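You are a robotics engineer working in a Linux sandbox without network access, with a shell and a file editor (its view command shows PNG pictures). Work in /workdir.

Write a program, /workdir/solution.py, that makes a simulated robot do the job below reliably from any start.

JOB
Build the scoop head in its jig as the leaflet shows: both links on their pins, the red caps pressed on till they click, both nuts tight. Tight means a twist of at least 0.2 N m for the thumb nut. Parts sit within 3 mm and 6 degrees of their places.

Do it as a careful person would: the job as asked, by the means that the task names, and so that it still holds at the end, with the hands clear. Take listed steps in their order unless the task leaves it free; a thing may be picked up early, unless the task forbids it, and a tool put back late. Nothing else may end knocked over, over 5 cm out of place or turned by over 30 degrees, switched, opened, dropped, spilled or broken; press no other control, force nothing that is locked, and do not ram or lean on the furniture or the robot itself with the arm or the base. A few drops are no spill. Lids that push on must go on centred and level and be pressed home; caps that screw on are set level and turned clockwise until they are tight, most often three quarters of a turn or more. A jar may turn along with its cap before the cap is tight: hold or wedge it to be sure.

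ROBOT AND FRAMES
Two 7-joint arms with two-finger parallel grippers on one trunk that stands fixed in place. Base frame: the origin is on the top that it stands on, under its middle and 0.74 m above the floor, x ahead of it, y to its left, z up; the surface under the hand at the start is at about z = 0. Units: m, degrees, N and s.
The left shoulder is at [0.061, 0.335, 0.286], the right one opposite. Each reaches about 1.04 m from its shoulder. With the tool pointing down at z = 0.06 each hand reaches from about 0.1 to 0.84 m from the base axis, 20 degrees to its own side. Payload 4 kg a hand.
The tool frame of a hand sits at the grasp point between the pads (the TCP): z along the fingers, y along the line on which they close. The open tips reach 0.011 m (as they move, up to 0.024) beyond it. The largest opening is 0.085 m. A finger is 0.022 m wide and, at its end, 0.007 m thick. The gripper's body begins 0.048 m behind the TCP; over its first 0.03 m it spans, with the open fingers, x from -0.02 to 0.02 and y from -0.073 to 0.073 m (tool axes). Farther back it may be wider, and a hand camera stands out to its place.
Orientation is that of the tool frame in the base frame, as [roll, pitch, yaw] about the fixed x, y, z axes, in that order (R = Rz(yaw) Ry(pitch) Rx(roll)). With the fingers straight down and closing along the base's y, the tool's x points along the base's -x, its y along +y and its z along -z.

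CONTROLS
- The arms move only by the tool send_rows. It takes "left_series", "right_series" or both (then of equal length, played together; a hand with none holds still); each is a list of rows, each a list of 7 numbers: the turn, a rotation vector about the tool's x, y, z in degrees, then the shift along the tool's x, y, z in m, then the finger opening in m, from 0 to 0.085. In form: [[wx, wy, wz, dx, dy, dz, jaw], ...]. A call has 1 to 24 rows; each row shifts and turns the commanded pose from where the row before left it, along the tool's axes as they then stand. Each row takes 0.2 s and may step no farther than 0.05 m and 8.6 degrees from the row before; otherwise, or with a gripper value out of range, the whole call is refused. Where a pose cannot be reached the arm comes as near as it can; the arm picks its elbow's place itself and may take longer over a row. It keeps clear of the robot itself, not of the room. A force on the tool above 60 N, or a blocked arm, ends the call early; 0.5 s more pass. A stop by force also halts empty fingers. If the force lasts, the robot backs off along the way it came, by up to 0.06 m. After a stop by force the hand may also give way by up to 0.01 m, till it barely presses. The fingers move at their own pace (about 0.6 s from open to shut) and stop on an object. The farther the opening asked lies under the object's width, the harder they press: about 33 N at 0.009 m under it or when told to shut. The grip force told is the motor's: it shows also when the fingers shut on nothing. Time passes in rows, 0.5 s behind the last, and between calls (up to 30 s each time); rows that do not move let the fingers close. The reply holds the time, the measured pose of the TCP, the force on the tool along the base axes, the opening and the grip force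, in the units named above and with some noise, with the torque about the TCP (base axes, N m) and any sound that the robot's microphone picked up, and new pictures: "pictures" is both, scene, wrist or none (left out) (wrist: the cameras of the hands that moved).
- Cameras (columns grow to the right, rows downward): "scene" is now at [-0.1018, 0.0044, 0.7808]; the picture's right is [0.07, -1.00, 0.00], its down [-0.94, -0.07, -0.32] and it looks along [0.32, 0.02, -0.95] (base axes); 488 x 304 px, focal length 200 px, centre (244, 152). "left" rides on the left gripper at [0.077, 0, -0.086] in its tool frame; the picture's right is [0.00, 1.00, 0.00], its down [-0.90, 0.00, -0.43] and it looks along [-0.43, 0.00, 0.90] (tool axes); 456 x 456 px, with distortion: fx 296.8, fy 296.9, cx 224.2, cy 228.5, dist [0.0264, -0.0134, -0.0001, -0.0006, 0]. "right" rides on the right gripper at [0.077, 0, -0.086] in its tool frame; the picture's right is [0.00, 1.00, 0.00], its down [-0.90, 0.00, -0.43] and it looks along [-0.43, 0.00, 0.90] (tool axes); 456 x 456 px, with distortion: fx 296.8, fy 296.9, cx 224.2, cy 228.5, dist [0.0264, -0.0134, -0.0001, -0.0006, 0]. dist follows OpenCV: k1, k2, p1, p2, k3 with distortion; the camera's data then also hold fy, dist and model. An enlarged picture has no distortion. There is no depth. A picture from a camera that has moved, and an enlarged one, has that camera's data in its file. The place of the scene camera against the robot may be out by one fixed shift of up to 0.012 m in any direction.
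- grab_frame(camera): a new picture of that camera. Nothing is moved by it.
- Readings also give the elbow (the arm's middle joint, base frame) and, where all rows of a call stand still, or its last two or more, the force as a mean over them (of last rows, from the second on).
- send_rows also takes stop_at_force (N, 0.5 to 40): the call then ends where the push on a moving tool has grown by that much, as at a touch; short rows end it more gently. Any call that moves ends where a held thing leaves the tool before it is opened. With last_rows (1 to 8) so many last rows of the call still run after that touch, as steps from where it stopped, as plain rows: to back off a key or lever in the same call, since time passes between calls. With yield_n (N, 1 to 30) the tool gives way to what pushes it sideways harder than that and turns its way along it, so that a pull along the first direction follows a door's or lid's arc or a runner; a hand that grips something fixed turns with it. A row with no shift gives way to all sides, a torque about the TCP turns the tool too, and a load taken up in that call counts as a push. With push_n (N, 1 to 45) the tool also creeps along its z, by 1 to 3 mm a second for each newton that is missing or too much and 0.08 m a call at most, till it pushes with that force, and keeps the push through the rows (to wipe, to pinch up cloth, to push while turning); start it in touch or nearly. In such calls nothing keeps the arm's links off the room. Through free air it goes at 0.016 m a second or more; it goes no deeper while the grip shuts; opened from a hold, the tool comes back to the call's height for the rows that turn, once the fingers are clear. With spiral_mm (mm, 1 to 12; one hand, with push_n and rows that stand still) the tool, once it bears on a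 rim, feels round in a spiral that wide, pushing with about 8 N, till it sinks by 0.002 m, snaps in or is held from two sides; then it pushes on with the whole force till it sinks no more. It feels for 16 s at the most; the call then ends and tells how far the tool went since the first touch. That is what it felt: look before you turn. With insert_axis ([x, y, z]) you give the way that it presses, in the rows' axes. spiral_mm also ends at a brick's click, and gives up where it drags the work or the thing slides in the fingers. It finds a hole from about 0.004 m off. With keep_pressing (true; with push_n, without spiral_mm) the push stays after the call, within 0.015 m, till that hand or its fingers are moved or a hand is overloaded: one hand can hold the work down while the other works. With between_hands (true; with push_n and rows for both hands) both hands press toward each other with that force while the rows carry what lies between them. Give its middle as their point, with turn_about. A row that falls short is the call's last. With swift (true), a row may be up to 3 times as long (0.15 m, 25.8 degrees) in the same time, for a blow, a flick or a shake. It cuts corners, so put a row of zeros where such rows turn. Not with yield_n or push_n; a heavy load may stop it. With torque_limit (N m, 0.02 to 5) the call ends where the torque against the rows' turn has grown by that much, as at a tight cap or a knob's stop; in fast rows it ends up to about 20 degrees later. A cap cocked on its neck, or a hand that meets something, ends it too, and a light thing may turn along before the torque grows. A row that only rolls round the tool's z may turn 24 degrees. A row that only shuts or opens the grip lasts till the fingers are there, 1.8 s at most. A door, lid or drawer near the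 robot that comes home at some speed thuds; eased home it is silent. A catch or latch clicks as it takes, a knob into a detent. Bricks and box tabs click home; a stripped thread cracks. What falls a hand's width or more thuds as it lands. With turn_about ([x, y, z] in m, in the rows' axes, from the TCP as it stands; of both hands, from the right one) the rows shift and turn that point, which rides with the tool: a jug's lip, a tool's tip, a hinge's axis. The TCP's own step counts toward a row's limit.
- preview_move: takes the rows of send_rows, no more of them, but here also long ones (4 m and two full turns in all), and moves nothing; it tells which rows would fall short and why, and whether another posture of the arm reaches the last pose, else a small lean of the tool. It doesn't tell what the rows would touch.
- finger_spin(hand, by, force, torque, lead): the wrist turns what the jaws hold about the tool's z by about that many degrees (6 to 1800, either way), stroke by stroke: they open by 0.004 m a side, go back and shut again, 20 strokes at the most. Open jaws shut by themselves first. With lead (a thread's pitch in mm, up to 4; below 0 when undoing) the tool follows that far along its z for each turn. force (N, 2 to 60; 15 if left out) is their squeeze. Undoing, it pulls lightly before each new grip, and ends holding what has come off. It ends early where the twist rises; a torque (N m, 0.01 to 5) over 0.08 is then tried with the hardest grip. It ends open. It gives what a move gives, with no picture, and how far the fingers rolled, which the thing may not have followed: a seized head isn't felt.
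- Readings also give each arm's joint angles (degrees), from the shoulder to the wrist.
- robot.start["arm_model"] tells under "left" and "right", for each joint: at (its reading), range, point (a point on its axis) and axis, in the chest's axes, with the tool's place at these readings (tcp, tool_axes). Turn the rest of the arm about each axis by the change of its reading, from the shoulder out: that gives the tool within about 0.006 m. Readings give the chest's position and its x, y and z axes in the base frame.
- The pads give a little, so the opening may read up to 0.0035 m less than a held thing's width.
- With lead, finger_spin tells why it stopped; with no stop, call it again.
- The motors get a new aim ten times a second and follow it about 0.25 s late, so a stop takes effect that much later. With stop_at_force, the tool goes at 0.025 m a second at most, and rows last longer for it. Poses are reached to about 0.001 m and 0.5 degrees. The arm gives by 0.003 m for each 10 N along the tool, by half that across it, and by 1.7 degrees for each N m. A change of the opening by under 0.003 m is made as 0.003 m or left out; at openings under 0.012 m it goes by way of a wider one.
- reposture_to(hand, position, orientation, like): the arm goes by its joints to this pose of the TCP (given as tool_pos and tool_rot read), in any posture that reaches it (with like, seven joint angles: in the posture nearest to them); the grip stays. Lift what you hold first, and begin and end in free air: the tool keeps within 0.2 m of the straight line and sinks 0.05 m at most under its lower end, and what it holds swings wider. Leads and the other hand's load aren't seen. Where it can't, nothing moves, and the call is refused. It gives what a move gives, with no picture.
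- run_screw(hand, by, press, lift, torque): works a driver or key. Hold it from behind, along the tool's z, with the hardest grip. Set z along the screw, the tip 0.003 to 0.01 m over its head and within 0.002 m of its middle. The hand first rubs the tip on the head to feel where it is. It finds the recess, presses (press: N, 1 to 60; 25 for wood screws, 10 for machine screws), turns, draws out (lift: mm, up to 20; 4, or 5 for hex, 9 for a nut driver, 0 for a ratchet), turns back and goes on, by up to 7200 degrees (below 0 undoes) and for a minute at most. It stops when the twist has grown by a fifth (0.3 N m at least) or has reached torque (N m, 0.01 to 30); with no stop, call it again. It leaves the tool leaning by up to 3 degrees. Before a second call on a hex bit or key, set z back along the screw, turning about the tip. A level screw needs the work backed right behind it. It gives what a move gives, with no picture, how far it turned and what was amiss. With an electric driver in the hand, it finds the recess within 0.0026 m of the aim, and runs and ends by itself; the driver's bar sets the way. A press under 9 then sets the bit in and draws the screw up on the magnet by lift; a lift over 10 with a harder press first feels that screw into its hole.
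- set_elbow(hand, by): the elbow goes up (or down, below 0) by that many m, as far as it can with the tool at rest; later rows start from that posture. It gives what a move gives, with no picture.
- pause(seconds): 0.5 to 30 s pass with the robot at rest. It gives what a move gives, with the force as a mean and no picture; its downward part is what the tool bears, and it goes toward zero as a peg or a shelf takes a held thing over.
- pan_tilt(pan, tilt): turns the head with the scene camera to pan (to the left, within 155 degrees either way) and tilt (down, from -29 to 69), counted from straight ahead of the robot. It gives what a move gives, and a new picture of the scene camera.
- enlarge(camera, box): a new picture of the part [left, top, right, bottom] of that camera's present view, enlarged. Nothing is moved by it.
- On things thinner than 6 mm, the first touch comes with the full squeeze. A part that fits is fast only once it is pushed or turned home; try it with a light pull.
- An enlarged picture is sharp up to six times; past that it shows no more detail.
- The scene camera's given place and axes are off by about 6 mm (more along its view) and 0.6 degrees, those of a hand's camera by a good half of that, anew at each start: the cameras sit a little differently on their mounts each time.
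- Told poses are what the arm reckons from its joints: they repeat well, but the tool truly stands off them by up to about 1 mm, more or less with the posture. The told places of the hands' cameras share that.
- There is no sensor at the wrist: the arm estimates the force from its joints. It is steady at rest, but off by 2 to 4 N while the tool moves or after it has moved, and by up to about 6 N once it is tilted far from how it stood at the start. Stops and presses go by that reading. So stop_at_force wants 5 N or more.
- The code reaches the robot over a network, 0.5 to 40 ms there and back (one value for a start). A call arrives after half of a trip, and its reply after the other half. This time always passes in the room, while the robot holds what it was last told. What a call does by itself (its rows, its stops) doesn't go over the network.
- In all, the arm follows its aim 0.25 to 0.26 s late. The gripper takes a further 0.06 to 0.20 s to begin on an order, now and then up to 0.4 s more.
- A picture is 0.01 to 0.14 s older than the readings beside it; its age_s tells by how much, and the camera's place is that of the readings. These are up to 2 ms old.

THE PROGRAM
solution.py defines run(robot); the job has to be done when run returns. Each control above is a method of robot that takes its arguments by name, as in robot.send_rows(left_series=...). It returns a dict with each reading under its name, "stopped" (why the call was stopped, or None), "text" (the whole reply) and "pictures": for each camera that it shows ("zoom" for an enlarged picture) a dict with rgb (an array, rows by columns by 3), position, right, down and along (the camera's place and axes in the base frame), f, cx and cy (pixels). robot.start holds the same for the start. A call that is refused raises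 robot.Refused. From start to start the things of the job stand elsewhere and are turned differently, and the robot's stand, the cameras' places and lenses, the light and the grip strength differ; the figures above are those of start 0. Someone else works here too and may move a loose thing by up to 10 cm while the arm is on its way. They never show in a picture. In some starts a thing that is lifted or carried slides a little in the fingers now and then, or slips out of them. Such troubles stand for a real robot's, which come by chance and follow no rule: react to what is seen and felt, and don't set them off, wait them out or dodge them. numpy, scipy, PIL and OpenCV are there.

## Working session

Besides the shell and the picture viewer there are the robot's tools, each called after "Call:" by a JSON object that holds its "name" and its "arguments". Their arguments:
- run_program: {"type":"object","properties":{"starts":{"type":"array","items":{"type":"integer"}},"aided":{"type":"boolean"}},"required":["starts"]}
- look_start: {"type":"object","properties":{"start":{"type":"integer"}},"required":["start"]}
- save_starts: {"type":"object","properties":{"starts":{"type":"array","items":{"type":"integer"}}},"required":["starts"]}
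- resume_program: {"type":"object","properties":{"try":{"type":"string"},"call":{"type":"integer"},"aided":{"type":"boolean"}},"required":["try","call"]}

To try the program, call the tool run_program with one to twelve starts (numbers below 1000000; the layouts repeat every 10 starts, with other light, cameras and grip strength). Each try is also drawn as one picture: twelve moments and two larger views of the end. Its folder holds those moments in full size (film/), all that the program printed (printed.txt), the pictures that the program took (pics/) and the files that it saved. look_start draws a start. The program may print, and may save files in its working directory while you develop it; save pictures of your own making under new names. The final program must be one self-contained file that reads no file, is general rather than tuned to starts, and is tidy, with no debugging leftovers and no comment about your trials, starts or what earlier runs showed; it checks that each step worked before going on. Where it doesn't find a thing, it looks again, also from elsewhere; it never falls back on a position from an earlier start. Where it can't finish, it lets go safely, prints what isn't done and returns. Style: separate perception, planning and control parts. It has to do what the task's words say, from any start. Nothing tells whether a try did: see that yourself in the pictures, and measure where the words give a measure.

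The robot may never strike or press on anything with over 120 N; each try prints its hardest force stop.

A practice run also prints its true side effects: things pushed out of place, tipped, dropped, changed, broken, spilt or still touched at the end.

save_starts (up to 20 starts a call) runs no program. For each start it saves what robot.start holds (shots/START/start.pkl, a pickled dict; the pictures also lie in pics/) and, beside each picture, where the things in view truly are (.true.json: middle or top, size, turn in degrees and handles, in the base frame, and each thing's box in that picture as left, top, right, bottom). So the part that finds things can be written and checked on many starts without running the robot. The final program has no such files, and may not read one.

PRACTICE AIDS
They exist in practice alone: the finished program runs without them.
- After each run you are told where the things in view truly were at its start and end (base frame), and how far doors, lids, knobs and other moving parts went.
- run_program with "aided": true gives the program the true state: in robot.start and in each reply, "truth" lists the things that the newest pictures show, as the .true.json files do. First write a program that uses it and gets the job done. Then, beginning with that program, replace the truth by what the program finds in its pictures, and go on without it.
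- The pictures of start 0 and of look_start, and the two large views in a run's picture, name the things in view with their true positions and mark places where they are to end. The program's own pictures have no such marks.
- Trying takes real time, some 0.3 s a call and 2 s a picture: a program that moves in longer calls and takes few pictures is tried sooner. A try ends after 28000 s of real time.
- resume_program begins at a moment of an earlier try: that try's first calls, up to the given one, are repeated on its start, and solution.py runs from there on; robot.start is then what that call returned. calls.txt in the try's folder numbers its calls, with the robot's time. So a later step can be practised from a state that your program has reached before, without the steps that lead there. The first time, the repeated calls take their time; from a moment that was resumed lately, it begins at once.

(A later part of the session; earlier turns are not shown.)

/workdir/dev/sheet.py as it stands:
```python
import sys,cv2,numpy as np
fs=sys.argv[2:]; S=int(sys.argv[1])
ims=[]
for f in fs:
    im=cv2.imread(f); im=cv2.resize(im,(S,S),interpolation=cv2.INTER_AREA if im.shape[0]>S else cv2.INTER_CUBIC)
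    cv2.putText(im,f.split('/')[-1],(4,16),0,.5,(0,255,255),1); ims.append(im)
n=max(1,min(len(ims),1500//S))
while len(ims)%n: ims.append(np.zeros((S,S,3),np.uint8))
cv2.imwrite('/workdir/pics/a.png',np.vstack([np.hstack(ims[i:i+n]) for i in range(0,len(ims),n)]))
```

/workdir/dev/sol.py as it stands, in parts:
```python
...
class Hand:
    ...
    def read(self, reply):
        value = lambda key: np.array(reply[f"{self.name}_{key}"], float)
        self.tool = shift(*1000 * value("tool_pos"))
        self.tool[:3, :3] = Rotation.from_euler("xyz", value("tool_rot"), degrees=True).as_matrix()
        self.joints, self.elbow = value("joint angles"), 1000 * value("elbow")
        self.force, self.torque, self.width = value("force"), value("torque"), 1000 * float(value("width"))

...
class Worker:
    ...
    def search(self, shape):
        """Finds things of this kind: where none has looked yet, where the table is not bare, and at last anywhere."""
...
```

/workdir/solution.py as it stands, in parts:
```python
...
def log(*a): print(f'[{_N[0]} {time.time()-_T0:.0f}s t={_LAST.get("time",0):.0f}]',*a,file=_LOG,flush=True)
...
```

```bash
cd /workdir; for d in runs/052_start1*; do echo "$d snaps $(grep -c 'snap' $d/log.txt) $(grep -o 'heard[^|]*' $d/log.txt | sort | uniq -c | tr '\n' ';' | cut -c1-200) wring: $(grep -o 'WRING.*' $d/log.txt | cut -c1-40 | tr '\n' ';')"; done; ls runs/052_start123; head -30 runs/052_start123/printed.txt
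```

```text
runs/052_start120 snaps 2       2 heard: snap; wring: WRING 0.0 [(0.24, 38.9, 0), (0.06, 38.9,;WRING 0.0 [(0.19, 39.2, 0), (0.12, 39.2,;WRING 0.4 [(0.23, 38.9, 0), (0.2, 38.9, ;WRING 0.0 [(-0.09, 38.9, 0), (0.02, 38.9;WRING 0.0 [(-0.07, 39.2, 0), (-0.13, 39.;WRING 0.41 [(-0.14, 38.9, 0), (-0.06, 38;
runs/052_start121 snaps 2       2 heard: snap; wring: WRING 0.0 [(0.06, 38.7, 0), (0.25, 38.7,;WRING 0.0 [(0.2, 39.1, 0), (0.26, 39.1, ;WRING 0.46 [(0.2, 39.1, 0), (-0.01, 39.1;WRING 0.0 [(0.24, 40.0, 0), (-0.05, 40.0;WRING 0.0 [(0.0, 40.0, 0), (-0.06, 40.0,;WRING 0.45 [(0.09, 40.0, 0), (0.13, 40.0;
runs/052_start122 snaps 2       1 heard: snap;      1 heard: snap stopped in row 5 (left hand): the force on the tool changed by as much as was asked; the commanded pose now lies on the row's line, as far along as the tool got wring: WRING 0.0 [(0.04, 38.8, 0), (-0.08, 38.8;WRING 0.0 [(-0.1, 39.1, 0), (-0.08, 39.1;WRING 0.32 [(0.06, 38.8, 0), (0.1, 38.8,;WRING 0.0 [(0.01, 38.8, 0), (-0.02, 38.8;WRING 0.0 [(0.13, 40.5, 0), (-0.01, 40.5;WRING 0.43 [(-0.19, 39.1, 0), (-0.03, 39;
runs/052_start123 snaps 2       2 heard: snap; wring: WRING 0.0 [(-0.02, 39.6, 0), (-0.05, 39.;WRING 0.0 [(-0.12, 38.9, 0), (-0.03, 38.;WRING 0.38 [(0.02, 40.3, 0), (-0.06, 40.;WRING 0.0 [(-0.01, 38.9, 0), (-0.19, 38.;WRING 0.0 [(-0.09, 40.3, 0), (-0.16, 40.;WRING 0.26 [(-0.06, 39.6, 0), (-0.06, 39;WRING 0.36 [(-0.12, 40.0, 0), (-0.09, 40;
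runs/052_start124 snaps 2       2 heard: snap; wring: WRING 0.0 [(-0.24, 38.9, 0), (-0.21, 38.;WRING 0.0 [(0.0, 40.3, 0), (-0.1, 40.3, ;WRING 0.45 [(-0.15, 40.1, 0), (-0.23, 40;WRING 0.0 [(-0.25, 39.1, 0), (-0.28, 39.;WRING 0.0 [(-0.25, 40.3, 0), (-0.08, 40.;WRING 0.27 [(-0.16, 40.3, 0), (-0.16, 40;WRING 0.36 [(-0.05, 39.6, 0), (-0.21, 39;
runs/052_start125 snaps 2       1 heard: snap;      1 heard: snap stopped in row 4 (right hand): the force on the tool changed by as much as was asked; the commanded pose now lies on the row's line, as far along as the tool go wring: WRING 0.0 [(-0.03, 39.6, 0), (-0.01, 39.;WRING 0.0 [(-0.06, 38.7, 0), (0.08, 38.7;WRING 0.35 [(0.13, 40.4, 0), (-0.01, 40.;WRING 0.0 [(0.12, 38.7, 0), (0.15, 38.7,;WRING 0.0 [(0.08, 40.4, 0), (0.06, 40.4,;WRING 0.31 [(0.07, 40.0, 0), (0.1, 40.0,;
runs/052_start126 snaps 2       1 heard: snap;      1 heard: snap stopped in row 4 (right hand): the force on the tool changed by as much as was asked; the commanded pose now lies on the row's line, as far along as the tool go wring: WRING 0.0 [(-0.03, 40.0, 0), (0.01, 40.0;WRING 0.0 [(0.05, 39.6, 0), (-0.07, 39.6;WRING 0.38 [(0.01, 38.7, 0), (0.03, 38.7;WRING 0.0 [(0.07, 38.7, 0), (-0.02, 38.7;WRING 0.0 [(0.0, 39.6, 0), (-0.04, 39.6,;WRING 0.44 [(0.02, 39.6, 0), (-0.02, 39.;
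runs/052_start127 snaps 2       2 heard: snap; wring: WRING 0.0 [(-0.11, 38.7, 0), (-0.02, 38.;WRING 0.0 [(-0.1, 39.1, 0), (-0.03, 39.1;WRING 0.38 [(-0.02, 40.0, 0), (-0.13, 40;WRING 0.0 [(-0.07, 39.1, 0), (-0.04, 39.;WRING 0.0 [(-0.08, 38.7, 0), (-0.09, 38.;WRING 0.35 [(-0.08, 40.0, 0), (0.0, 40.0;
runs/052_start128 snaps 2       1 heard: snap;      1 heard: snap stopped in row 6 (right hand): the force on the tool changed by as much as was asked; the commanded pose now lies on the row's line, as far along as the tool go wring: WRING 0.0 [(0.11, 39.1, 0), (-0.07, 39.1;WRING 0.0 [(0.04, 38.9, 0), (0.03, 38.9,;WRING 0.46 [(0.12, 39.6, 0), (0.07, 39.6;WRING 0.0 [(0.01, 39.6, 0), (0.12, 39.6,;WRING 0.0 [(0.0, 39.1, 0), (0.02, 39.1, ;WRING 0.52 [(0.0, 39.6, 0), (0.02, 39.6,;
runs/052_start129 snaps 2       1 heard: snap;      1 heard: snap stopped in row 5 (left hand): the force on the tool changed by as much as was asked; the commanded pose now lies on the row's line, as far along as the tool got wring: WRING 0.0 [(-0.04, 38.7, 0), (-0.05, 38.;WRING 0.0 [(-0.16, 40.3, 0), (-0.08, 40.;WRING 0.35 [(-0.07, 40.0, 0), (-0.14, 40;WRING 0.0 [(-0.13, 40.0, 0), (-0.16, 40.;WRING 0.0 [(-0.07, 40.3, 0), (-0.02, 40.;WRING 0.42 [(-0.17, 39.0, 0), (-0.05, 39;
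calls.txt
film
film.png
log.txt
ov
pics
printed.txt
solution.py
st
The scoop head is built.
calls 729 real 1677 sim 1311.6
```

```bash
cd /workdir; python3 - <<'EOF'
import re
L=open('runs/052_start123/log.txt').read().splitlines()
for i,l in enumerate(L):
    m=re.search(r'F \[([^\]]*)\]',l)
    if m:
        F=[float(x) for x in m.group(1).split()]
        if (F[0]**2+F[1]**2)**.5>4.2: print(i,l[:170])
EOF
```

```text
503 [317 511s t=368]   . send_rows r 2 {'push_n': 6} [401.9 -91.   95.6] [179.8   0.4 159. ] w 11.5 F [ 0.2 -4.4  6.8] | right joints allow a turn about the tool's z of: [360
```

View /workdir/runs/052_start123/film.png

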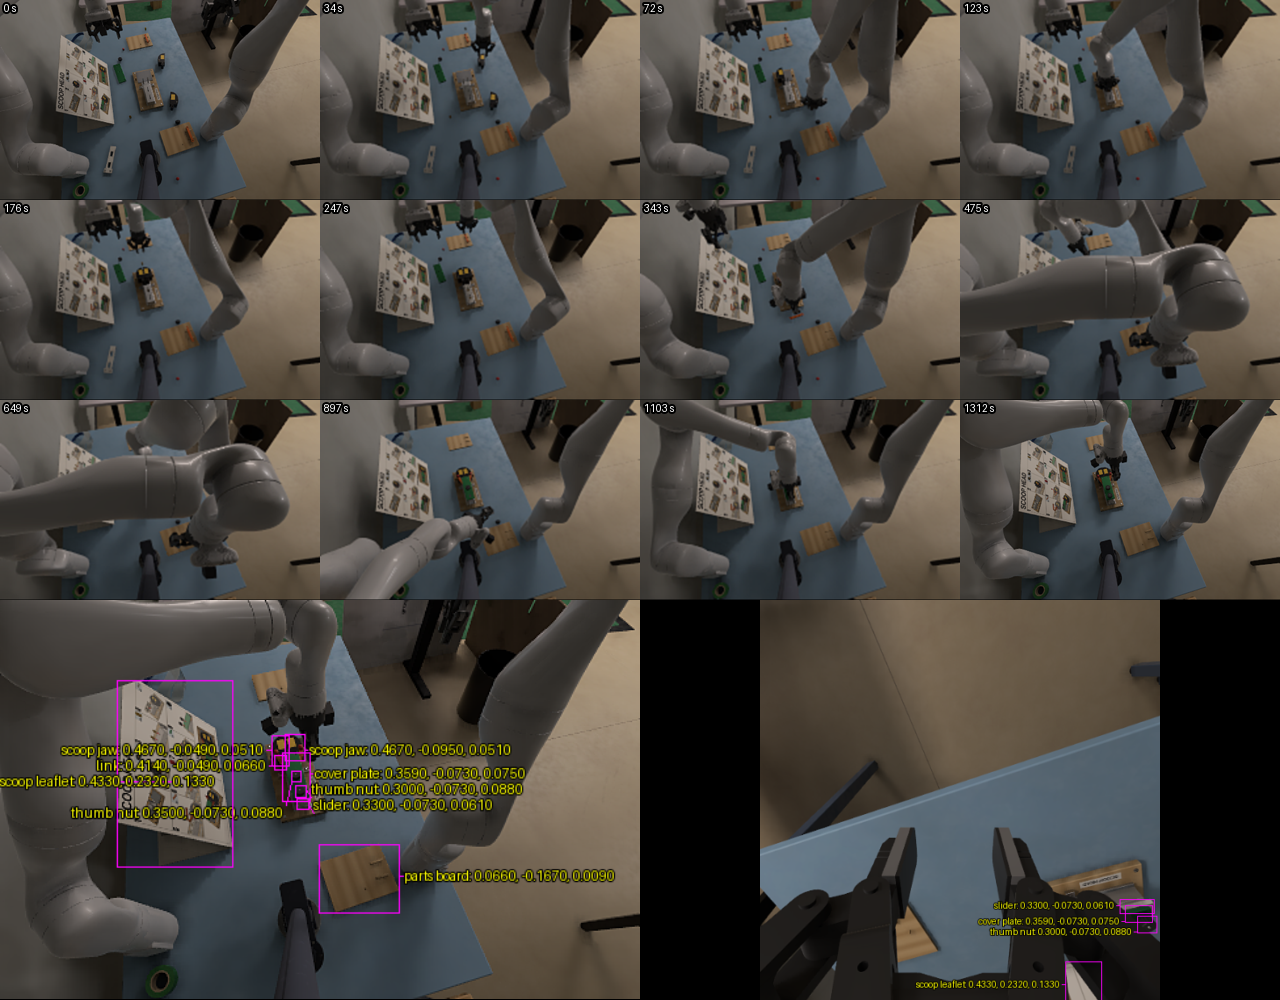

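```bash
cd /workdir; ls runs/052_start123/film runs/052_start123/st | head -60; head -5 runs/052_start123/calls.txt | cut -c1-300; cat src/40_kinematics.py
```

```text
runs/052_start123/film:
00_0s.png
01_34s.png
02_72s.png
03_123s.png
04_176s.png
05_247s.png
06_343s.png
07_475s.png
08_649s.png
09_897s.png
10_1103s.png
11_1312s.png

runs/052_start123/st:
0016_fit_leaflet.pkl
0016_job_left_jaw.pkl
0016_view.pkl
0019_best_fit_jig.pkl
0019_view.pkl
0022_best_fit_jig.pkl
0022_view.pkl
0025_best_fit_jig.pkl
0025_view.pkl
0029_best_fit_jig.pkl
0029_view.pkl
0034_view.pkl
0035_fit_loose_left_jaw.pkl
0035_view.pkl
0039_fit_loose_left_jaw.pkl
0039_view.pkl
0044_held_left_jaw.pkl
0048_view.pkl
0049_fit_held_left_jaw.pkl
0049_fit_jig.pkl
0049_view.pkl
0059_fit_jig.pkl
0059_fit_left_jaw.pkl
0059_job_right_jaw.pkl
0059_view.pkl
0062_view.pkl
0063_fit_loose_right_jaw.pkl
0063_view.pkl
0067_fit_loose_right_jaw.pkl
0067_view.pkl
0072_held_right_jaw.pkl
0077_view.pkl
0078_fit_held_right_jaw.pkl
0078_fit_jig.pkl
0078_view.pkl
0090_fit_jig.pkl
0090_fit_left_jaw.pkl
0090_fit_right_jaw.pkl
0090_job_front_bush.pkl
0090_view.pkl
0093_view.pkl
0094_fit_loose_bush.pkl
0094_view.pkl
0098_fit_loose_bush.pkl
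0098_view.pkl
1 0.0 s enlarge
2 0.1 s enlarge
3 0.1 s enlarge
4 0.1 s enlarge
5 0.1 s enlarge
# =============================================================================
# Planning
# =============================================================================

DOWN = turn(0, 180)     # the tool pointing down, its camera toward +x


class ArmModel:
    """An arm's joints and outline, good to about a centimetre."""

    def __init__(self, name, shoulder):
        self.name, self.shoulder = name, np.asarray(shoulder, float)
        self.sign = 1 if name == "right" else -1
        foot = self.shoulder * (1, 1, 0)
        self.column = np.r_[beads(foot, foot + (0, 0, 200), 47, 8), beads(foot - (30, 0, 0), foot - (30, 0, -80), 36),
                            [(*self.shoulder, 70)]]

    def frames(self, joints):
        """The elbow's place and the tool's pose."""
        q, s = joints, self.sign
        elbow = shift(*self.shoulder) @ turn(2, s * q[0]) @ turn(1, q[1]) @ shift(z=UPPER_ARM)
        wrist = elbow @ turn(2, -s * q[2]) @ turn(1, q[3]) @ shift(z=FOREARM)
        tool = wrist @ turn(2, -s * q[4]) @ turn(1, q[5]) @ turn(2, 180 - s * q[6]) @ shift(z=WRIST_TO_TCP)
        return elbow[:3, 3], tool

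    def posture(self, tool):
        """The joint angles, with the elbow on top, that give this pose; None beyond the arm's length."""
        x, y, z = tool[:3, 3] - WRIST_TO_TCP * tool[:3, 2] - self.shoulder
        span = math.sqrt(x * x + y * y + z * z)
        if not 130 < span < UPPER_ARM + FOREARM:
            return None
        azimuth = math.degrees(math.atan2(y, x))
        lift = math.acos((UPPER_ARM ** 2 + span ** 2 - FOREARM ** 2) / (2 * UPPER_ARM * span))
        upper = math.degrees(math.atan2(math.hypot(x, y), z) - lift)
        bend = math.degrees(math.acos((span ** 2 - UPPER_ARM ** 2 - FOREARM ** 2) / (2 * UPPER_ARM * FOREARM)))
        w = turn(1, -upper - bend) @ turn(2, -azimuth) @ tool @ turn(2, 180)
        wrist = np.degrees([math.atan2(w[1, 2], w[0, 2]), math.acos(np.clip(w[2, 2], -1, 1)),
                            math.atan2(w[2, 1], -w[2, 0])])
        s = self.sign
        return np.array([s * azimuth, upper, 0.0, bend, -s * wrist[0], wrist[1], -s * wrist[2]])

    def slack(self, tool):
        """By how many degrees the joint nearest its end could still turn."""
        q = self.posture(tool)
        if q is None:
            return -180.0
        if abs(q[6]) > 90 and abs(q[6] - self.sign * self.to_polar(tool)[5]) > 180:
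            q[6] = 360 - abs(q[6])      # a hand that is spun towards this pose would have to pass the joint's end
        return float(min(170 - abs(q[0]), q[1] + 25, q[3] - 14, 145 - q[3] + 3, 170 - abs(q[4]),
                         q[5] - 8, 117 - q[5], 178 - abs(q[6])))

    def smooth(self, poses):
        """Whether the arm can go through these poses without a joint's passing its end."""
        postures = [q for q in map(self.posture, poses) if q is not None]
        return all(abs(a - b).max() < 120 for a, b in zip(postures, postures[1:]))

    def limb_balls(self, tool, elbow=None):
        """The upper arm and the forearm."""
        if elbow is None:
            elbow = self.frames(self.posture(tool))[0]
        wrist = tool[:3, 3] - WRIST_TO_TCP * tool[:3, 2]
        return np.r_[beads(self.shoulder, elbow, 56, 9)[1:], [(*elbow, 68)], beads(elbow, wrist, 52, 7)]

    def body(self, tool, hand, elbow=None):
        """The limbs and the hand, given as balls in the tool frame."""
        return np.r_[self.limb_balls(tool, elbow), carry_balls(tool, hand)]

    def to_polar(self, tool):
        """The wrist's bearing and radius, the TCP's height, the tool's lean (two values) and spin."""
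        x, y, _ = tool[:3, 3] - WRIST_TO_TCP * tool[:3, 2] - self.shoulder
        bearing = math.degrees(math.atan2(y, x))
        local = turn(2, -bearing) @ tool @ DOWN
        axis = np.array([-local[1, 2], local[0, 2]])
        lean = axis / max(np.hypot(*axis), 1e-9) * lean_of(local)
        spin = yaw_of(from_step([0, 0, 0, *-lean, 0]) @ local)
        return np.array([bearing, math.hypot(x, y), tool[2, 3], *lean, spin])

    def from_polar(self, polar):
        bearing, radius, height, *lean, spin = polar
        tool = (shift(*self.shoulder) @ turn(2, bearing) @ shift(radius) @ from_step([0, 0, 0, *lean, 0])
                @ turn(2, spin) @ DOWN @ shift(z=WRIST_TO_TCP))
        tool[2, 3] = height
        return tool


def hand_balls(opening):
    return np.r_[finger_balls(opening), PALM]


def bulk(hand):
    """A coarser and wider outline of a hand."""
    return np.r_[hand[::7], PALM] + (0, 0, 0, 8)
```

```bash
cd /workdir; python3 - <<'EOF'
from PIL import Image
import numpy as np, glob, cv2
fs=sorted(glob.glob('runs/052_start123/film/*.png'))
ims=[np.array(Image.open(f).convert('L')).astype(np.float32) for f in fs]
print(ims[0].shape)
h,w=ims[0].shape
k=w/320
x0,x1,y0,y1=[int(v*k) for v in (62,108,48,110)]
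t=ims[0][y0:y1,x0:x1]
for f,im in zip(fs,ims):
    s,r=cv2.phaseCorrelate(t,im[y0:y1,x0:x1],cv2.createHanningWindow((x1-x0,y1-y0),cv2.CV_32F))
    print(f[-14:],np.round(s,2),round(r,2))
EOF
grep -n "LEAFLET\b" src/20_models.py; grep -n "def backdrop" -A8 src/30_perception.py; grep -n "def fit_leaflet" -A32 src/30_perception.py
```

```text
(400, 640)
film/00_0s.png [0.  0.5] 1.0
ilm/01_34s.png [-0.05  0.44] 1.23
ilm/02_72s.png [-0.07  0.44] 1.24
lm/03_123s.png [-0.06  0.43] 1.21
lm/04_176s.png [-0.06  0.45] 1.21
lm/05_247s.png [-0.07  0.48] 1.22
lm/06_343s.png [-0.06  0.47] 1.2
lm/07_475s.png [-0.01  0.35] 0.38
lm/08_649s.png [0.02 0.27] 0.36
lm/09_897s.png [-0.04  0.48] 1.23
m/10_1103s.png [-0.04  0.48] 1.22
m/11_1312s.png [2.8  0.74] 0.98
361:JIG, BOARD, LEAFLET = make_jig(), make_board(), make_leaflet()
567:    def backdrop(self):
568-        return [self.leaflet] if self.leaflet else []
569-
570-    def wall(self):
571-        """The wall along the table's edge behind the leaflet, as one huge ball; a far one if there is no telling."""
572-        if not self.leaflet:
573-            return np.array([(1e6, 0, 0, 0)])
574-        behind = carry(inv(self.table.pose), carry(self.leaflet.pose, (0, 1000, 0)))[:2]
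575-        outward = np.sign(behind) * (abs(behind) == abs(behind).max())
```

```bash
cd /workdir; grep -n "t=1[123][0-9][0-9]\]" runs/052_start123/log.txt | grep -v "pause\|send_rows l 1 " | sed 's/| [a-z]* joints allow a turn about the tool.s z of: \[[^]]*\]/|/' | cut -c1-230 | tail -60; grep -n "def make_leaflet" -A22 src/20_models.py
```

```text
958:[672 1481s t=1166]   . send_rows l 20  [300.3 -73.2 109.7] [ 179.8    0.1 -121.5] w 39.6 F [-0.3  0.4  2.3] |
959:[689 1505s t=1179]   WRING 0.26 [(-0.06, 39.6, 0), (-0.06, 39.6, 0), (-0.08, 39.6, 0), (-0.2, 25.6, 21), (0.17, 25.9, 20), (0.12, 26.5, 20), (0.14, 26.5, 21), (-0.03, 26.5, 21), (-0.06, 25.9, 20), (0.1, 25.6, 21), (0.12, 26.5,
960:[690 1607s t=1252]   . finger_spin l  {'by': 1800, 'force': 15, 'torque': 0.4, 'lead': 1.0} [300.  -73.2 112.2] [-179.7    0.6   90. ] w 40.0 F [-0.4  0.8  0.9] | fingers rolled: 780.0 strokes: 5
962:[692 1612s t=1257]   . send_rows l 20  [300.8 -72.9 109.8] [-180.     0.1 -179.8] w 40.0 F [-0.8 -0.8  1.8] |
963:[709 1636s t=1270]   WRING 0.36 [(-0.12, 40.0, 0), (-0.09, 40.0, 0), (-0.06, 40.0, 0), (-0.06, 26.5, 21), (0.07, 25.9, 21), (0.15, 25.6, 21), (0.27, 25.9, 21), (0.09, 26.5, 21), (0.19, 26.5, 20), (0.02, 25.9, 21), (0.09, 25.6,
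964:[710 1637s t=1271]   . send_rows l 4  [300.1 -73.2 126. ] [179.9  -0.1  90. ] w 40.0 F [-1.1 -0.5 -0.3] |
966:[711 1637s t=1272] seen_in_place left back nut
967:[712 1638s t=1272]   . send_rows l 2  [ 301.5 -109.5  163.8] [-180.    -0.2   90. ] w 40.0 F [-0.9  0.9  1.6] |
969:[714 1640s t=1274]     fit jig [714] (425.1,-73.5,-0.3 yaw -0.1 lean 0.1) d [-0.7   0.19  0.47  0.   -0.    0.07] sup 0.96
970:[714 1640s t=1274]     fit left jaw [714] (425.5,-59.4,21.5 yaw 0.9 lean 0.1) d [-0.01 -0.01  0.    0.   -0.   -0.31] sup 0.68
971:[714 1640s t=1274]     fit right jaw [714] (425.2,-87.5,21.3 yaw 4.6 lean 0.1) d [0. 0. 0. 0. 0. 0.] sup 0.0
972:[714 1640s t=1274]     fit slider [714] (379.4,-73.3,51.7 yaw -0.2 lean 0.1) d [-1.65  0.14  0.01 -0.    0.   -0.12] sup 0.72
973:[714 1640s t=1274]     fit slider [714] (379.4,-73.4,51.7 yaw -0.1 lean 0.1) d [ 1.34  0.09  0.01 -0.    0.   -0.03] sup 0.71
974:[714 1640s t=1274]     fit slider [714] (373.9,-73.5,51.7 yaw -0.1 lean 0.1) d [-1.17 -0.    0.   -0.    0.    0.03] sup 0.59
975:[714 1640s t=1274]     fit slider [714] (373.9,-73.4,51.7 yaw -0.2 lean 0.1) d [ 1.82  0.04  0.   -0.    0.   -0.05] sup 0.53
976:[714 1640s t=1274]     fit slider [714] (367.0,-73.4,51.7 yaw -0.2 lean 0.1) d [-2.04  0.01  0.01 -0.    0.   -0.06] sup 0.52
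977:[714 1640s t=1274]     fit nut [714] (299.8,-73.3,78.5 yaw -0.1 lean 0.1) d [-0.26  0.04 -0.2   0.03 -0.01 -0.  ] sup 0.94
978:[714 1640s t=1274]   seen_in_place -> True 3.1s
979:[714 1640s t=1274] seen_in_place left left cap
980:[715 1642s t=1276]   . send_rows l 4  [443.2 -74.7 159.6] [179.3   0.6  90.3] w 40.0 F [-1.7 -0.1  0.8] | left hand out of reach, approached as far as the arm can: row 4 (row 4: joint 6, 7 at its end (1 is at the shoulder); sh
981:[716 1645s t=1279]   . reposture_to l   [ 301.  -108.8  163.9] [179.8  -0.3  89.7] w 40.0 F [ 0.4 -0.3  1.3] | the left upper arm leant on something, up to 48 N hardest press of base, trunk or arm so far: 59 N stops so far: 1
982:[717 1647s t=1281]   . send_rows l 4  [444.1 -73.6 159.2] [179.6   0.8  90.4] w 40.0 F [-0.6  1.2  0.3] | left hand out of reach, approached as far as the arm can: row 4 (row 4: joint 6, 7 at its end (1 is at the shoulder); sh
983:[718 1649s t=1284]   . reposture_to l   [ 300.4 -108.8  163.9] [179.7  -0.3  89.7] w 40.0 F [0.  0.8 0.4] | the left upper arm leant on something, up to 37 N hardest press of base, trunk or arm so far: 59 N stops so far: 2
984:[719 1651s t=1286]   . send_rows l 4  [463.1 -68.4 145.4] [179.9   0.  120. ] w 40.0 F [-0.1  0.7  1.1] | hardest press of base, trunk or arm so far: 59 N stops so far: 2
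985:[720 1666s t=1304]   . reposture_to l   [462.9 -68.  145.6] [179.9  -0.1 119.8] w 40.0 F [-0.6  0.7  1.2] | hardest press of base, trunk or arm so far: 59 N stops so far: 2
987:[722 1667s t=1305]     fit jig [722] (424.9,-72.3,-0.1 yaw -0.0 lean 0.1) d [-0.22  1.14  0.14 -0.    0.01  0.1 ] sup 0.93
988:[722 1667s t=1305]     fit left jaw [722] (425.1,-58.2,21.6 yaw 0.1 lean 0.1) d [-0.1  -0.03 -0.03  0.   -0.   -0.88] sup 0.95
989:[722 1667s t=1305]     fit right jaw [722] (425.0,-86.3,21.4 yaw 4.7 lean 0.1) d [-0.06  0.   -0.02 -0.   -0.    0.03] sup 0.46
990:[722 1668s t=1305]     fit slider [722] (381.8,-72.1,51.8 yaw -0.0 lean 0.1) d [ 0.96  0.31 -0.01 -0.    0.    0.01] sup 1.0
991:[722 1668s t=1305]     fit slider [722] (376.7,-72.5,51.8 yaw -0.0 lean 0.1) d [-1.13 -0.15  0.01  0.    0.    0.01] sup 0.52
992:[722 1668s t=1305]     fit slider [722] (374.4,-72.6,51.8 yaw -0.0 lean 0.1) d [-0.49 -0.23  0.01  0.   -0.   -0.01] sup 0.73
993:[722 1668s t=1305]     fit slider [722] (369.2,-72.6,51.8 yaw -0.0 lean 0.1) d [-2.65 -0.18  0.01  0.   -0.    0.01] sup 0.87
994:[722 1668s t=1305]     fit slider [722] (368.8,-72.6,51.8 yaw -0.0 lean 0.1) d [-0.06 -0.18  0.01  0.    0.    0.01] sup 0.71
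995:[722 1668s t=1305]     fit cap [722] (445.7,-36.7,69.9 yaw -0.0 lean 0.2) d [-0.04 -0.76  1.02  0.06 -0.07  0.  ] sup 0.92
996:[722 1668s t=1305]   seen_in_place -> True 27.5s
997:[722 1668s t=1305] seen_in_place left right cap
998:[723 1669s t=1306]   . send_rows l 2  [ 463.4 -139.   145.3] [179.8  -0.3 119.9] w 40.0 F [-0.2  1.   1.8] | hardest press of base, trunk or arm so far: 59 N stops so far: 2
1000:[725 1671s t=1307]     fit jig [725] (425.2,-73.3,-0.3 yaw -0.2 lean 0.1) d [ 0.29 -0.97 -0.15  0.   -0.   -0.16] sup 0.97
1001:[725 1671s t=1307]     fit left jaw [725] (425.4,-59.2,21.4 yaw 0.9 lean 0.1) d [-0.06  0.01 -0.02 -0.   -0.    0.95] sup 0.99
1002:[725 1671s t=1307]     fit right jaw [725] (425.2,-87.3,21.2 yaw 5.2 lean 0.1) d [-0.03  0.02 -0.01 -0.   -0.    0.68] sup 0.44
1003:[725 1671s t=1307]     fit slider [725] (381.1,-73.2,51.7 yaw -0.2 lean 0.1) d [0. 0. 0. 0. 0. 0.] sup 0.0
1004:[725 1671s t=1307]     fit slider [725] (378.1,-73.2,51.7 yaw -0.2 lean 0.1) d [0. 0. 0. 0. 0. 0.] sup 0.0
1005:[725 1671s t=1307]     fit slider [725] (375.1,-73.2,51.7 yaw -0.2 lean 0.1) d [0. 0. 0. 0. 0. 0.] sup 0.0
1006:[725 1671s t=1307]     fit slider [725] (372.1,-73.2,51.7 yaw -0.2 lean 0.1) d [0. 0. 0. 0. 0. 0.] sup 0.0
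1007:[725 1671s t=1307]     fit slider [725] (369.1,-73.2,51.7 yaw -0.2 lean 0.1) d [0. 0. 0. 0. 0. 0.] sup 0.0
1008:[725 1671s t=1307]     fit cap [725] (446.6,-108.9,69.0 yaw -0.2 lean 0.1) d [ 0.11  0.23  0.36 -0.03 -0.01  0.  ] sup 0.98
1009:[725 1671s t=1307]   seen_in_place -> True 3.5s
1010:[725 1671s t=1307] seen_in_place left cover
1011:[726 1673s t=1309]   . send_rows l 4  [ 347.2 -111.4  150.3] [179.7   0.2  90.2] w 40.0 F [ 1.3 -0.1  2.4] | hardest press of base, trunk or arm so far: 59 N stops so far: 2
1013:[728 1675s t=1310]     fit jig [728] (425.1,-73.3,-0.2 yaw -0.1 lean 0.1) d [-0.1   0.05  0.11 -0.   -0.    0.03] sup 0.97
1014:[728 1675s t=1310]     fit left jaw [728] (425.3,-59.2,21.5 yaw 0.7 lean 0.1) d [ 0.04 -0.01  0.03  0.    0.   -0.2 ] sup 0.96
1015:[728 1675s t=1310]     fit right jaw [728] (425.2,-87.3,21.4 yaw 5.6 lean 0.1) d [0.   0.01 0.   0.   0.   1.02] sup 0.44
1016:[728 1675s t=1310]     fit slider [728] (380.9,-73.0,51.8 yaw -0.3 lean 0.1) d [-0.13  0.17 -0.   -0.   -0.   -0.18] sup 0.95
1017:[728 1675s t=1310]     fit slider [728] (379.2,-73.4,51.8 yaw 0.1 lean 0.1) d [ 1.16 -0.15  0.   -0.    0.    0.25] sup 0.82
1018:[728 1675s t=1310]     fit slider [728] (376.0,-73.3,51.8 yaw 0.1 lean 0.1) d [ 0.96 -0.14  0.    0.    0.    0.24] sup 0.36
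1019:[728 1675s t=1310]     fit slider [728] (372.0,-73.3,51.8 yaw 0.1 lean 0.1) d [-0.   -0.14  0.01  0.    0.    0.25] sup 0.31
1020:[728 1675s t=1310]     fit slider [728] (369.0,-73.3,51.8 yaw 0.1 lean 0.1) d [-0.   -0.16  0.    0.    0.    0.28] sup 0.23
1021:[728 1675s t=1310]     fit cover [728] (424.9,-74.3,69.9 yaw -0.5 lean 0.4) d [-0.07 -0.99 -0.92  0.15 -0.24 -0.33] sup 0.94
1022:[728 1675s t=1310]   seen_in_place -> True 4.1s
1023:[729 1677s t=1312]   . send_rows l 3  [ 348.  -111.9  203.1] [179.9   0.1  90.4] w 40.0 F [-0.6  0.4  0.7] | hardest press of base, trunk or arm so far: 59 N stops so far: 2
344:def make_leaflet():
345-    """A sheet that leans back along its y axis, with its stand under it."""
346-    shape = Shape("leaflet", NOT_BLUE, 20, (0, 0, 132))
347-    profile = [(-96.5, 0), (100, 0), (58, 267), (48, 267)]
348-    shape.solids = Solids.prism(profile, -210, 210).moved(turn(2, 90) @ turn(0, 90))
349-    shape.corners = np.array([(x, y, z) for x in (-210, 210) for y, z in profile], float)
350-    sheet = np.array([(-210, -96.5, 2), (210, -96.5, 2), (210, 48, 265), (-210, 48, 265)])
351-    for start, end in zip(sheet, np.roll(sheet, -1, 0)):
352-        shape.line(start, end)
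353-    for up in (0.03, 0.12, 0.25, 0.4, 0.6):
354-        y, z = 144.5 * up - 96.5, 265 * up
355-        shape.patch(-200, 200, y, y, z, 9, 1)
356-        shape.patch(-222, 222, y, y, z, 2, 1, BLUE)
357-    shape.patch(-200, 200, -108, -108, 0, 12, 1, BLUE)
358-    return shape
359-
360-
361-JIG, BOARD, LEAFLET = make_jig(), make_board(), make_leaflet()
362-JAWS = {1: make_jaw(1), -1: make_jaw(-1)}
363-BUSH, SLIDER, LINK, CAP, COVER, NUT = make_bush(), make_slider(), make_link(), make_cap(), make_cover(), make_nut()
364-PARTS_LIST = {JAWS[1]: 1, JAWS[-1]: 1, BUSH: 2, SLIDER: 1, LINK: 2, CAP: 2, COVER: 1, NUT: 2}
365-
366-
```

```bash
cd /workdir; grep -l "leant on\|hardest press" runs/*/log.txt | while read f; do echo "$f: $(grep -c 'leant on' $f) $(grep -o 'hardest press[^|]*' $f | tail -1 | cut -c1-100)"; done; echo; sed -n 940,965p runs/052_start123/log.txt | cut -c1-420; sed -n 980,985p runs/052_start123/log.txt | cut -c1-700
```

```text
runs/025_start42/log.txt: 1 
runs/034_start66/log.txt: 1 
runs/047_start103/log.txt: 4 hardest press of base, trunk or arm so far: 50 N stops so far: 2
runs/048_start103/log.txt: 0 hardest press of base, trunk or arm so far: 50 N stops so far: 2
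runs/049_start103/log.txt: 0 hardest press of base, trunk or arm so far: 50 N stops so far: 2
runs/052_start123/log.txt: 4 hardest press of base, trunk or arm so far: 59 N stops so far: 2

[624 1206s t=947] look_at_load left
[625 1206s t=947]     fit_held nut [625] (299.8,-73.5,112.2 yaw -150.2 lean 0.2) d [-0.41  0.64 -0.32 -0.06 -0.12  0.  ] sup 0.98
[625 1206s t=947]     fit jig [624, 625] (425.8,-73.7,-0.7 yaw -0.2 lean 0.1) d [ 0.64 -0.72 -0.86  0.   -0.03 -0.01] sup 0.94
[626 1207s t=948]   . send_rows l 1  [300.  -73.5 141.6] [ 180.     0.2 -150.2] w 25.6 F [ 0.2 -0.5  1.2] | left joints allow a turn about the tool's z of: [140.0, -320.0]
[627 1208s t=948]   . send_rows l 2  [300.4 -72.7 128.2] [ 180.     0.2 -150.2] w 25.6 F [-1.1  0.5  2.2] | left joints allow a turn about the tool's z of: [140.0, -320.0]
[627 1208s t=948] slide_on left back nut (300.0,-73.1,113.0 yaw -150.2 lean 179.8)
[628 1211s t=951]   . send_rows l 7 {'stop_at_force': 8} [299.6 -73.3 113.8] [ 179.9    0.2 -150.2] w 25.6 F [-1.2  0.9  3.4] | left joints allow a turn about the tool's z of: [140.0, -320.0] stopped in row 7 (left hand): the force on the tool changed by as much as was asked; the commanded pose now lies on the row's line, as far along as the tool got
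[629 1212s t=951]   . send_rows l 1  [299.7 -73.3 113.8] [ 179.9    0.1 -150.2] w 25.6 F [-2.6 -0.9  1.2] | left joints allow a turn about the tool's z of: [140.0, -320.0]
[630 1281s t=1013]   . finger_spin l  {'by': 1800, 'force': 15, 'torque': 0.4, 'lead': 1.0} [299.9 -73.8 111.3] [179.6   0.7  89.8] w 39.2 F [-0.6  1.3  2. ] | fingers rolled: 840.0 strokes: 6
[631 1283s t=1014]   . send_rows l 1  [299.9 -73.8 111.4] [179.6   0.8  89.8] w 39.2 F [-0.6  1.3  2. ] | left joints allow a turn about the tool's z of: [20.0, -360.0]
[632 1286s t=1018]   . send_rows l 20  [300.  -74.6 109.9] [179.8   0.1 179.7] w 38.9 F [-0.8  0.9  1.3] | left joints allow a turn about the tool's z of: [110.0, -350.0]
[649 1304s t=1031]   WRING 0.0 [(-0.01, 38.9, 0), (-0.19, 38.9, 0), (-0.12, 38.9, 0), (-0.17, 26.5, 21), (-0.02, 26.5, 20), (-0.14, 26.5, 21), (-0.11, 26.5, 21), (-0.09, 26.5, 20), (-0.07, 26.5, 20), (-0.06, 26.5, 21), (-0.23, 26.5, 21), (-0.11, 26.5, 21), (-0.13, 26.5, 21), (-0.05, 26.5, 21), (-0.09, 26.5, 21), (-0.13, 26.5, 21), (-0.06, 39.6, 0)]
[650 1397s t=1103]   . finger_spin l  {'by': 1800, 'force': 15, 'torque': 0.4, 'lead': 1.0} [299.9 -72.9 108. ] [179.8  -0.4  89.7] w 40.3 F [-0.6  0.9  1.8] | fingers rolled: 900.0 strokes: 6
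[651 1398s t=1104]   . send_rows l 1  [299.9 -72.9 108.1] [179.8  -0.4  89.6] w 40.3 F [-0.6  1.   1.7] | left joints allow a turn about the tool's z of: [20.0, -360.0]
[652 1402s t=1108]   . send_rows l 20  [300.2 -73.2 110.3] [-179.8   -0.1  179.5] w 40.3 F [-0.1  0.5  1.5] | left joints allow a turn about the tool's z of: [110.0, -350.0]
[669 1424s t=1121]   WRING 0.0 [(-0.09, 40.3, 0), (-0.16, 40.3, 0), (-0.14, 40.3, 0), (-0.13, 26.5, 21), (-0.15, 26.5, 20), (-0.2, 26.5, 21), (-0.17, 26.5, 21), (-0.21, 26.5, 21), (-0.05, 26.5, 20), (-0.11, 26.5, 21), (-0.2, 26.5, 20), (-0.07, 26.5, 21), (-0.2, 26.5, 21), (-0.17, 26.5, 21), (-0.13, 26.5, 20), (-0.06, 26.5, 21), (-0.08, 39.6, 0)]
[670 1477s t=1161]   . finger_spin l  {'by': 1800, 'force': 15, 'torque': 0.4, 'lead': 1.0} [300.2 -73.2 109.7] [-179.9    0.3  148.4] w 39.6 F [-0.9  0.2  0.8] | fingers rolled: 289.0 strokes: 4 stopped: the twist at the wrist rose to the torque asked for
[671 1478s t=1162]   . send_rows l 1  [300.2 -73.2 109.8] [-179.9    0.4  148.4] w 39.6 F [-1.   0.2  0.8] | left joints allow a turn about the tool's z of: [80.0, -360.0]
[672 1481s t=1166]   . send_rows l 20  [300.3 -73.2 109.7] [ 179.8    0.1 -121.5] w 39.6 F [-0.3  0.4  2.3] | left joints allow a turn about the tool's z of: [170.0, -290.0]
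[689 1505s t=1179]   WRING 0.26 [(-0.06, 39.6, 0), (-0.06, 39.6, 0), (-0.08, 39.6, 0), (-0.2, 25.6, 21), (0.17, 25.9, 20), (0.12, 26.5, 20), (0.14, 26.5, 21), (-0.03, 26.5, 21), (-0.06, 25.9, 20), (0.1, 25.6, 21), (0.12, 26.5, 21), (-0.08, 26.5, 21), (0.04, 26.5, 20), (-0.03, 25.9, 21), (0.2, 25.6, 22), (0.04, 26.5, 21), (-0.19, 39.2, 0)]
[690 1607s t=1252]   . finger_spin l  {'by': 1800, 'force': 15, 'torque': 0.4, 'lead': 1.0} [300.  -73.2 112.2] [-179.7    0.6   90. ] w 40.0 F [-0.4  0.8  0.9] | fingers rolled: 780.0 strokes: 5
[691 1609s t=1252]   . send_rows l 1  [300.  -73.2 112.2] [-179.7    0.6   90. ] w 40.0 F [-0.4  0.8  1. ] | left joints allow a turn about the tool's z of: [20.0, -360.0]
[692 1612s t=1257]   . send_rows l 20  [300.8 -72.9 109.8] [-180.     0.1 -179.8] w 40.0 F [-0.8 -0.8  1.8] | left joints allow a turn about the tool's z of: [110.0, -350.0]
[709 1636s t=1270]   WRING 0.36 [(-0.12, 40.0, 0), (-0.09, 40.0, 0), (-0.06, 40.0, 0), (-0.06, 26.5, 21), (0.07, 25.9, 21), (0.15, 25.6, 21), (0.27, 25.9, 21), (0.09, 26.5, 21), (0.19, 26.5, 20), (0.02, 25.9, 21), (0.09, 25.6, 21), (0.13, 25.9, 21), (0.08, 26.5, 21), (-0.09, 26.5, 21), (0.01, 25.9, 21), (0.03, 25.6, 20), (-0.22, 40.0, 0)]
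[710 1637s t=1271]   . send_rows l 4  [300.1 -73.2 126. ] [179.9  -0.1  90. ] w 40.0 F [-1.1 -0.5 -0.3] | left joints allow a turn about the tool's z of: [20.0, -360.0]
[711 1637s t=1272]   . send_rows l 1  [300.  -72.8 134.5] [179.9  -0.1  90. ] w 40.0 F [-0.8 -0.1 -0.5] | left joints allow a turn about the tool's z of: [20.0, -360.0]
[715 1642s t=1276]   . send_rows l 4  [443.2 -74.7 159.6] [179.3   0.6  90.3] w 40.0 F [-1.7 -0.1  0.8] | left hand out of reach, approached as far as the arm can: row 4 (row 4: joint 6, 7 at its end (1 is at the shoulder); short by 0.006 m and 0.0 degrees) left joints allow a turn about the tool's z of: [0.0, -350.0] the left upper arm leant on something, up to 62 N hardest press of base, trunk or arm so far: 59 N stops so far: 1 stopped in row 4 (left hand): the arm was blocked (upper arm on somethi
[716 1645s t=1279]   . reposture_to l   [ 301.  -108.8  163.9] [179.8  -0.3  89.7] w 40.0 F [ 0.4 -0.3  1.3] | the left upper arm leant on something, up to 48 N hardest press of base, trunk or arm so far: 59 N stops so far: 1
[717 1647s t=1281]   . send_rows l 4  [444.1 -73.6 159.2] [179.6   0.8  90.4] w 40.0 F [-0.6  1.2  0.3] | left hand out of reach, approached as far as the arm can: row 4 (row 4: joint 6, 7 at its end (1 is at the shoulder); short by 0.004 m and 0.0 degrees) left joints allow a turn about the tool's z of: [0.0, -350.0] the left upper arm leant on something, up to 51 N hardest press of base, trunk or arm so far: 59 N stops so far: 2 stopped in row 4 (left hand): the arm was blocked (upper arm on somethi
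[718 1649s t=1284]   . reposture_to l   [ 300.4 -108.8  163.9] [179.7  -0.3  89.7] w 40.0 F [0.  0.8 0.4] | the left upper arm leant on something, up to 37 N hardest press of base, trunk or arm so far: 59 N stops so far: 2
[719 1651s t=1286]   . send_rows l 4  [463.1 -68.4 145.4] [179.9   0.  120. ] w 40.0 F [-0.1  0.7  1.1] | left joints allow a turn about the tool's z of: [10.0, -360.0] hardest press of base, trunk or arm so far: 59 N stops so far: 2
[720 1666s t=1304]   . reposture_to l   [462.9 -68.  145.6] [179.9  -0.1 119.8] w 40.0 F [-0.6  0.7  1.2] | hardest press of base, trunk or arm so far: 59 N stops so far: 2
```

```bash
cd /workdir; cat dev/hook.py 2>/dev/null | head -80; ls dev; python3 dev/sheet.py 640 runs/052_start123/film/10_1103s.png runs/052_start123/film/11_1312s.png
```

```text
# ---------------- dev hook ----------------
import pickle, os, time, traceback, json, io, functools
np.set_printoptions(precision=2,suppress=True,linewidth=220,legacy='1.25')
CFG=json.load(open('/workdir/dev/cfg.json'))
_G=globals(); _T0=time.time(); _LOG=open('log.txt','w'); _N=[0]; _LAST={}; _SHOTS=[]; _TRUE={}
def log(*a): print(f'[{_N[0]} {time.time()-_T0:.0f}s t={_LAST.get("time",0):.0f}]',*a,file=_LOG,flush=True)
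class Proxy:
    def __init__(s,r): s.__dict__['r']=r
    def __getattr__(s,n):
        f=getattr(s.r,n)
        if n in('start','Refused'): return f
        def g(**k):
            _N[0]+=1
            if _N[0]>CFG.get('cap',1e9): raise Halt
            try: r=f(**k)
            except Exception as e:
                log('  REFUSED',n,e); raise
            if 'time' in r: _LAST.update(r)
            tr=r.get('truth') or []
            if isinstance(tr,dict): tr=[t for k in tr.values() if isinstance(k,list) for t in k]
            for t in tr:
                if 'centre' not in t: continue
                c=np.array(t['centre'])*1000; old=_TRUE.setdefault(t['name'],[])
                if c[2]<90 and not any(math.dist(o[0],c)<4 and abs(o[1]-t.get('tilt',0))<8 for o in old):
                    old.append((c,t.get('tilt',0))); log('  TRUE',t['name'],c.round(1),'tilt',t.get('tilt'))
            if n not in('enlarge','grab_frame'):
                h='left' if 'left_series' in k or k.get('hand')=='left' else 'right'
                o={a:b for a,b in k.items() if a not in('left_series','right_series','hand','position','orientation','like')}
                rows=k.get(h+'_series')
                if 'tq' in _LAST:
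                    _LAST['tq'].append((r[h+'_torque'][2],round(r[h+'_width']*1000,1),round(r[h+'_gripper_force']))); return r
                extra=[l for l in r['text'].split('\n') if l.strip() and not l.startswith(('time','left_','right_','chest','head pan'))]
                log('  .',n,h[0],len(rows) if rows else '',o or '',np.array(r[h+'_tool_pos'])*1000,np.array(r[h+'_tool_rot']),'w',round(r[h+'_width']*1000,1),'F',np.array(r[h+'_force']),'|',' '.join(extra)[:400])
            return r
        return g
_SH={s.name:s for s in [JIG,BOARD,LEAFLET,*PARTS_LIST]}
class _P(pickle.Pickler):
    def persistent_id(s,o):
        if isinstance(o,Shape): return ('shape',o.name)
        if isinstance(o,Proxy): return ('robot','')
        if isinstance(o,type) and _G.get(o.__name__) is o and o.__module__==Job.__module__: return ('cls',o.__name__)
def _load(path,robot):
    class U(pickle.Unpickler):
        def persistent_load(s,p): return _SH[p[1]] if p[0]=='shape' else robot if p[0]=='robot' else _G[p[1]]
    return U(open(path,'rb')).load()
def save(name,obj): 
    os.makedirs('st',exist_ok=True); _P(open(f'st/{_N[0]:04d}_{name.replace(" ","_")}.pkl','wb')).dump(obj)
def desc(p): return f'({p[0,3]:.1f},{p[1,3]:.1f},{p[2,3]:.1f} yaw {yaw_of(p):.1f} lean {lean_of(p):.1f})'
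def overlay(v,things,name):
    k=1.5 if len(v.rgb)<600 else 1
    im=cv2.resize(v.rgb,None,fx=k,fy=k,interpolation=cv2.INTER_CUBIC);im=(255*(im/255.)**.7).astype(np.uint8)
    for t in things:
        eye=carry(inv(t.pose),v.eye);e=t.shape.edges_from(eye);e=e[~t.shape.solids.grown(-.15).hide(eye,e[:,:3])]
        P=carry(t.pose,e[:,:3]);P=P[~balls_hide(v.robot_balls,v.eye,P)]
        for u in v.project(P):
            if abs(u).max()<4000: cv2.circle(im,(int(((u[0]+.5)*k-.5)*16),int(((u[1]+.5)*k-.5)*16)),16,(255,0,255),-1,cv2.LINE_AA,4)
    os.makedirs('ov',exist_ok=True); cv2.imwrite(f'ov/{v.n:04d}_{name.replace(" ","_")}.png',im[...,::-1])
_vinit=View.__init__
def _vi(s,*a):
    _vinit(s,*a); s.n=_N[0]
    if CFG.get('views',1): save('view',dict(s.__dict__))
View.__init__=_vi
_fit=fit_edges; _QUIET=[0]
def fit_edges(views,shape,guess,prior,reach,others=Solids()):
    f=_fit(views,shape,guess,prior,reach,others)
    if not _QUIET[0]:
        log('    fit',shape.name,[v.n for v in views],desc(f.pose),'d',to_step(inv(guess)@f.pose),'sup',round(f.support,2))
        for v in views[-1:]: overlay(v,[Thing(shape,f.pose)],shape.name)
        if CFG.get('views',1): save('fit_'+shape.name,([v.n for v in views],shape,guess,prior,reach,others.pieces,f.pose))
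    return f
_upd=Scene.update
def _u(s,v):
    _QUIET[0]+=1; t=time.time(); _upd(s,v); _QUIET[0]-=1
    log('  update',round(time.time()-t,1),'s','; '.join(f'{t.shape.name} {t.centre[0]:.0f},{t.centre[1]:.0f},{t.pose[2,3]:.0f}' for t in s.loose)); overlay(v,s.loose+s.assembly(),'scene')
Scene.update=_u
def trace(cls,name,show=lambda r:''):
    f=getattr(cls,name)
    @functools.wraps(f)
    def g(s,*a,**k):
        t=time.time(); log(name,*[getattr(x,'name',None) or (desc(x) if isinstance(x,np.ndarray) and x.shape==(4,4) else '') for x in a])
_e.py
_l.py
_t.py
_v.py
ar.sh
base.py
build.py
cache_0.pkl
cache_1.pkl
cache_10.pkl
cache_11.pkl
cache_12.pkl
cache_13.pkl
cache_14.pkl
cache_15.pkl
cache_16.pkl
cache_17.pkl
cache_18.pkl
cache_19.pkl
cache_2.pkl
cache_20.pkl
cache_21.pkl
cache_22.pkl
cache_23.pkl
cache_24.pkl
cache_25.pkl
cache_26.pkl
cache_27.pkl
cache_28.pkl
cache_29.pkl
cache_3.pkl
cache_30.pkl
cache_31.pkl
cache_32.pkl
cache_33.pkl
cache_34.pkl
cache_35.pkl
cache_36.pkl
cache_37.pkl
cache_5.pkl
cache_6.pkl
cache_7.pkl
cache_8.pkl
cache_9.pkl
cfg.json
cfg.py
checks.py
colstat.py
dbg.py
drops.py
dry.py
dry_low.py
dry_low2.py
dry_scenes.pkl
ed.py
exams.py
fp.pkl
fp.py
fp2.py
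heldbench.pkl
heldbench.py
heldset.py
hook.py
jigbench.py
jigfit.pkl
jigfit2.pkl
lg.sh
links.py
m_jig.py
m_jig2.py
m_parts.py
m_parts2.py
meas.py
mont.py
o.pkl
o.txt
o2.txt
off.py
scenes.pkl
settle.py
sheet.py
sliderbench.pkl
sliderbench.py
sliderx.py
slides.py
slips.py
sol.py
src_024
src_025
src_025b
src_028
src_029
src_036
src_037
src_045
src_047
src_051
src_mid
t1.py
t3.sh
t_drop.py
t_plan.py
t_scene.py
t_sus.py
t_take.py
top.py
tri.py
unused.py
x1.py
x2.py
```

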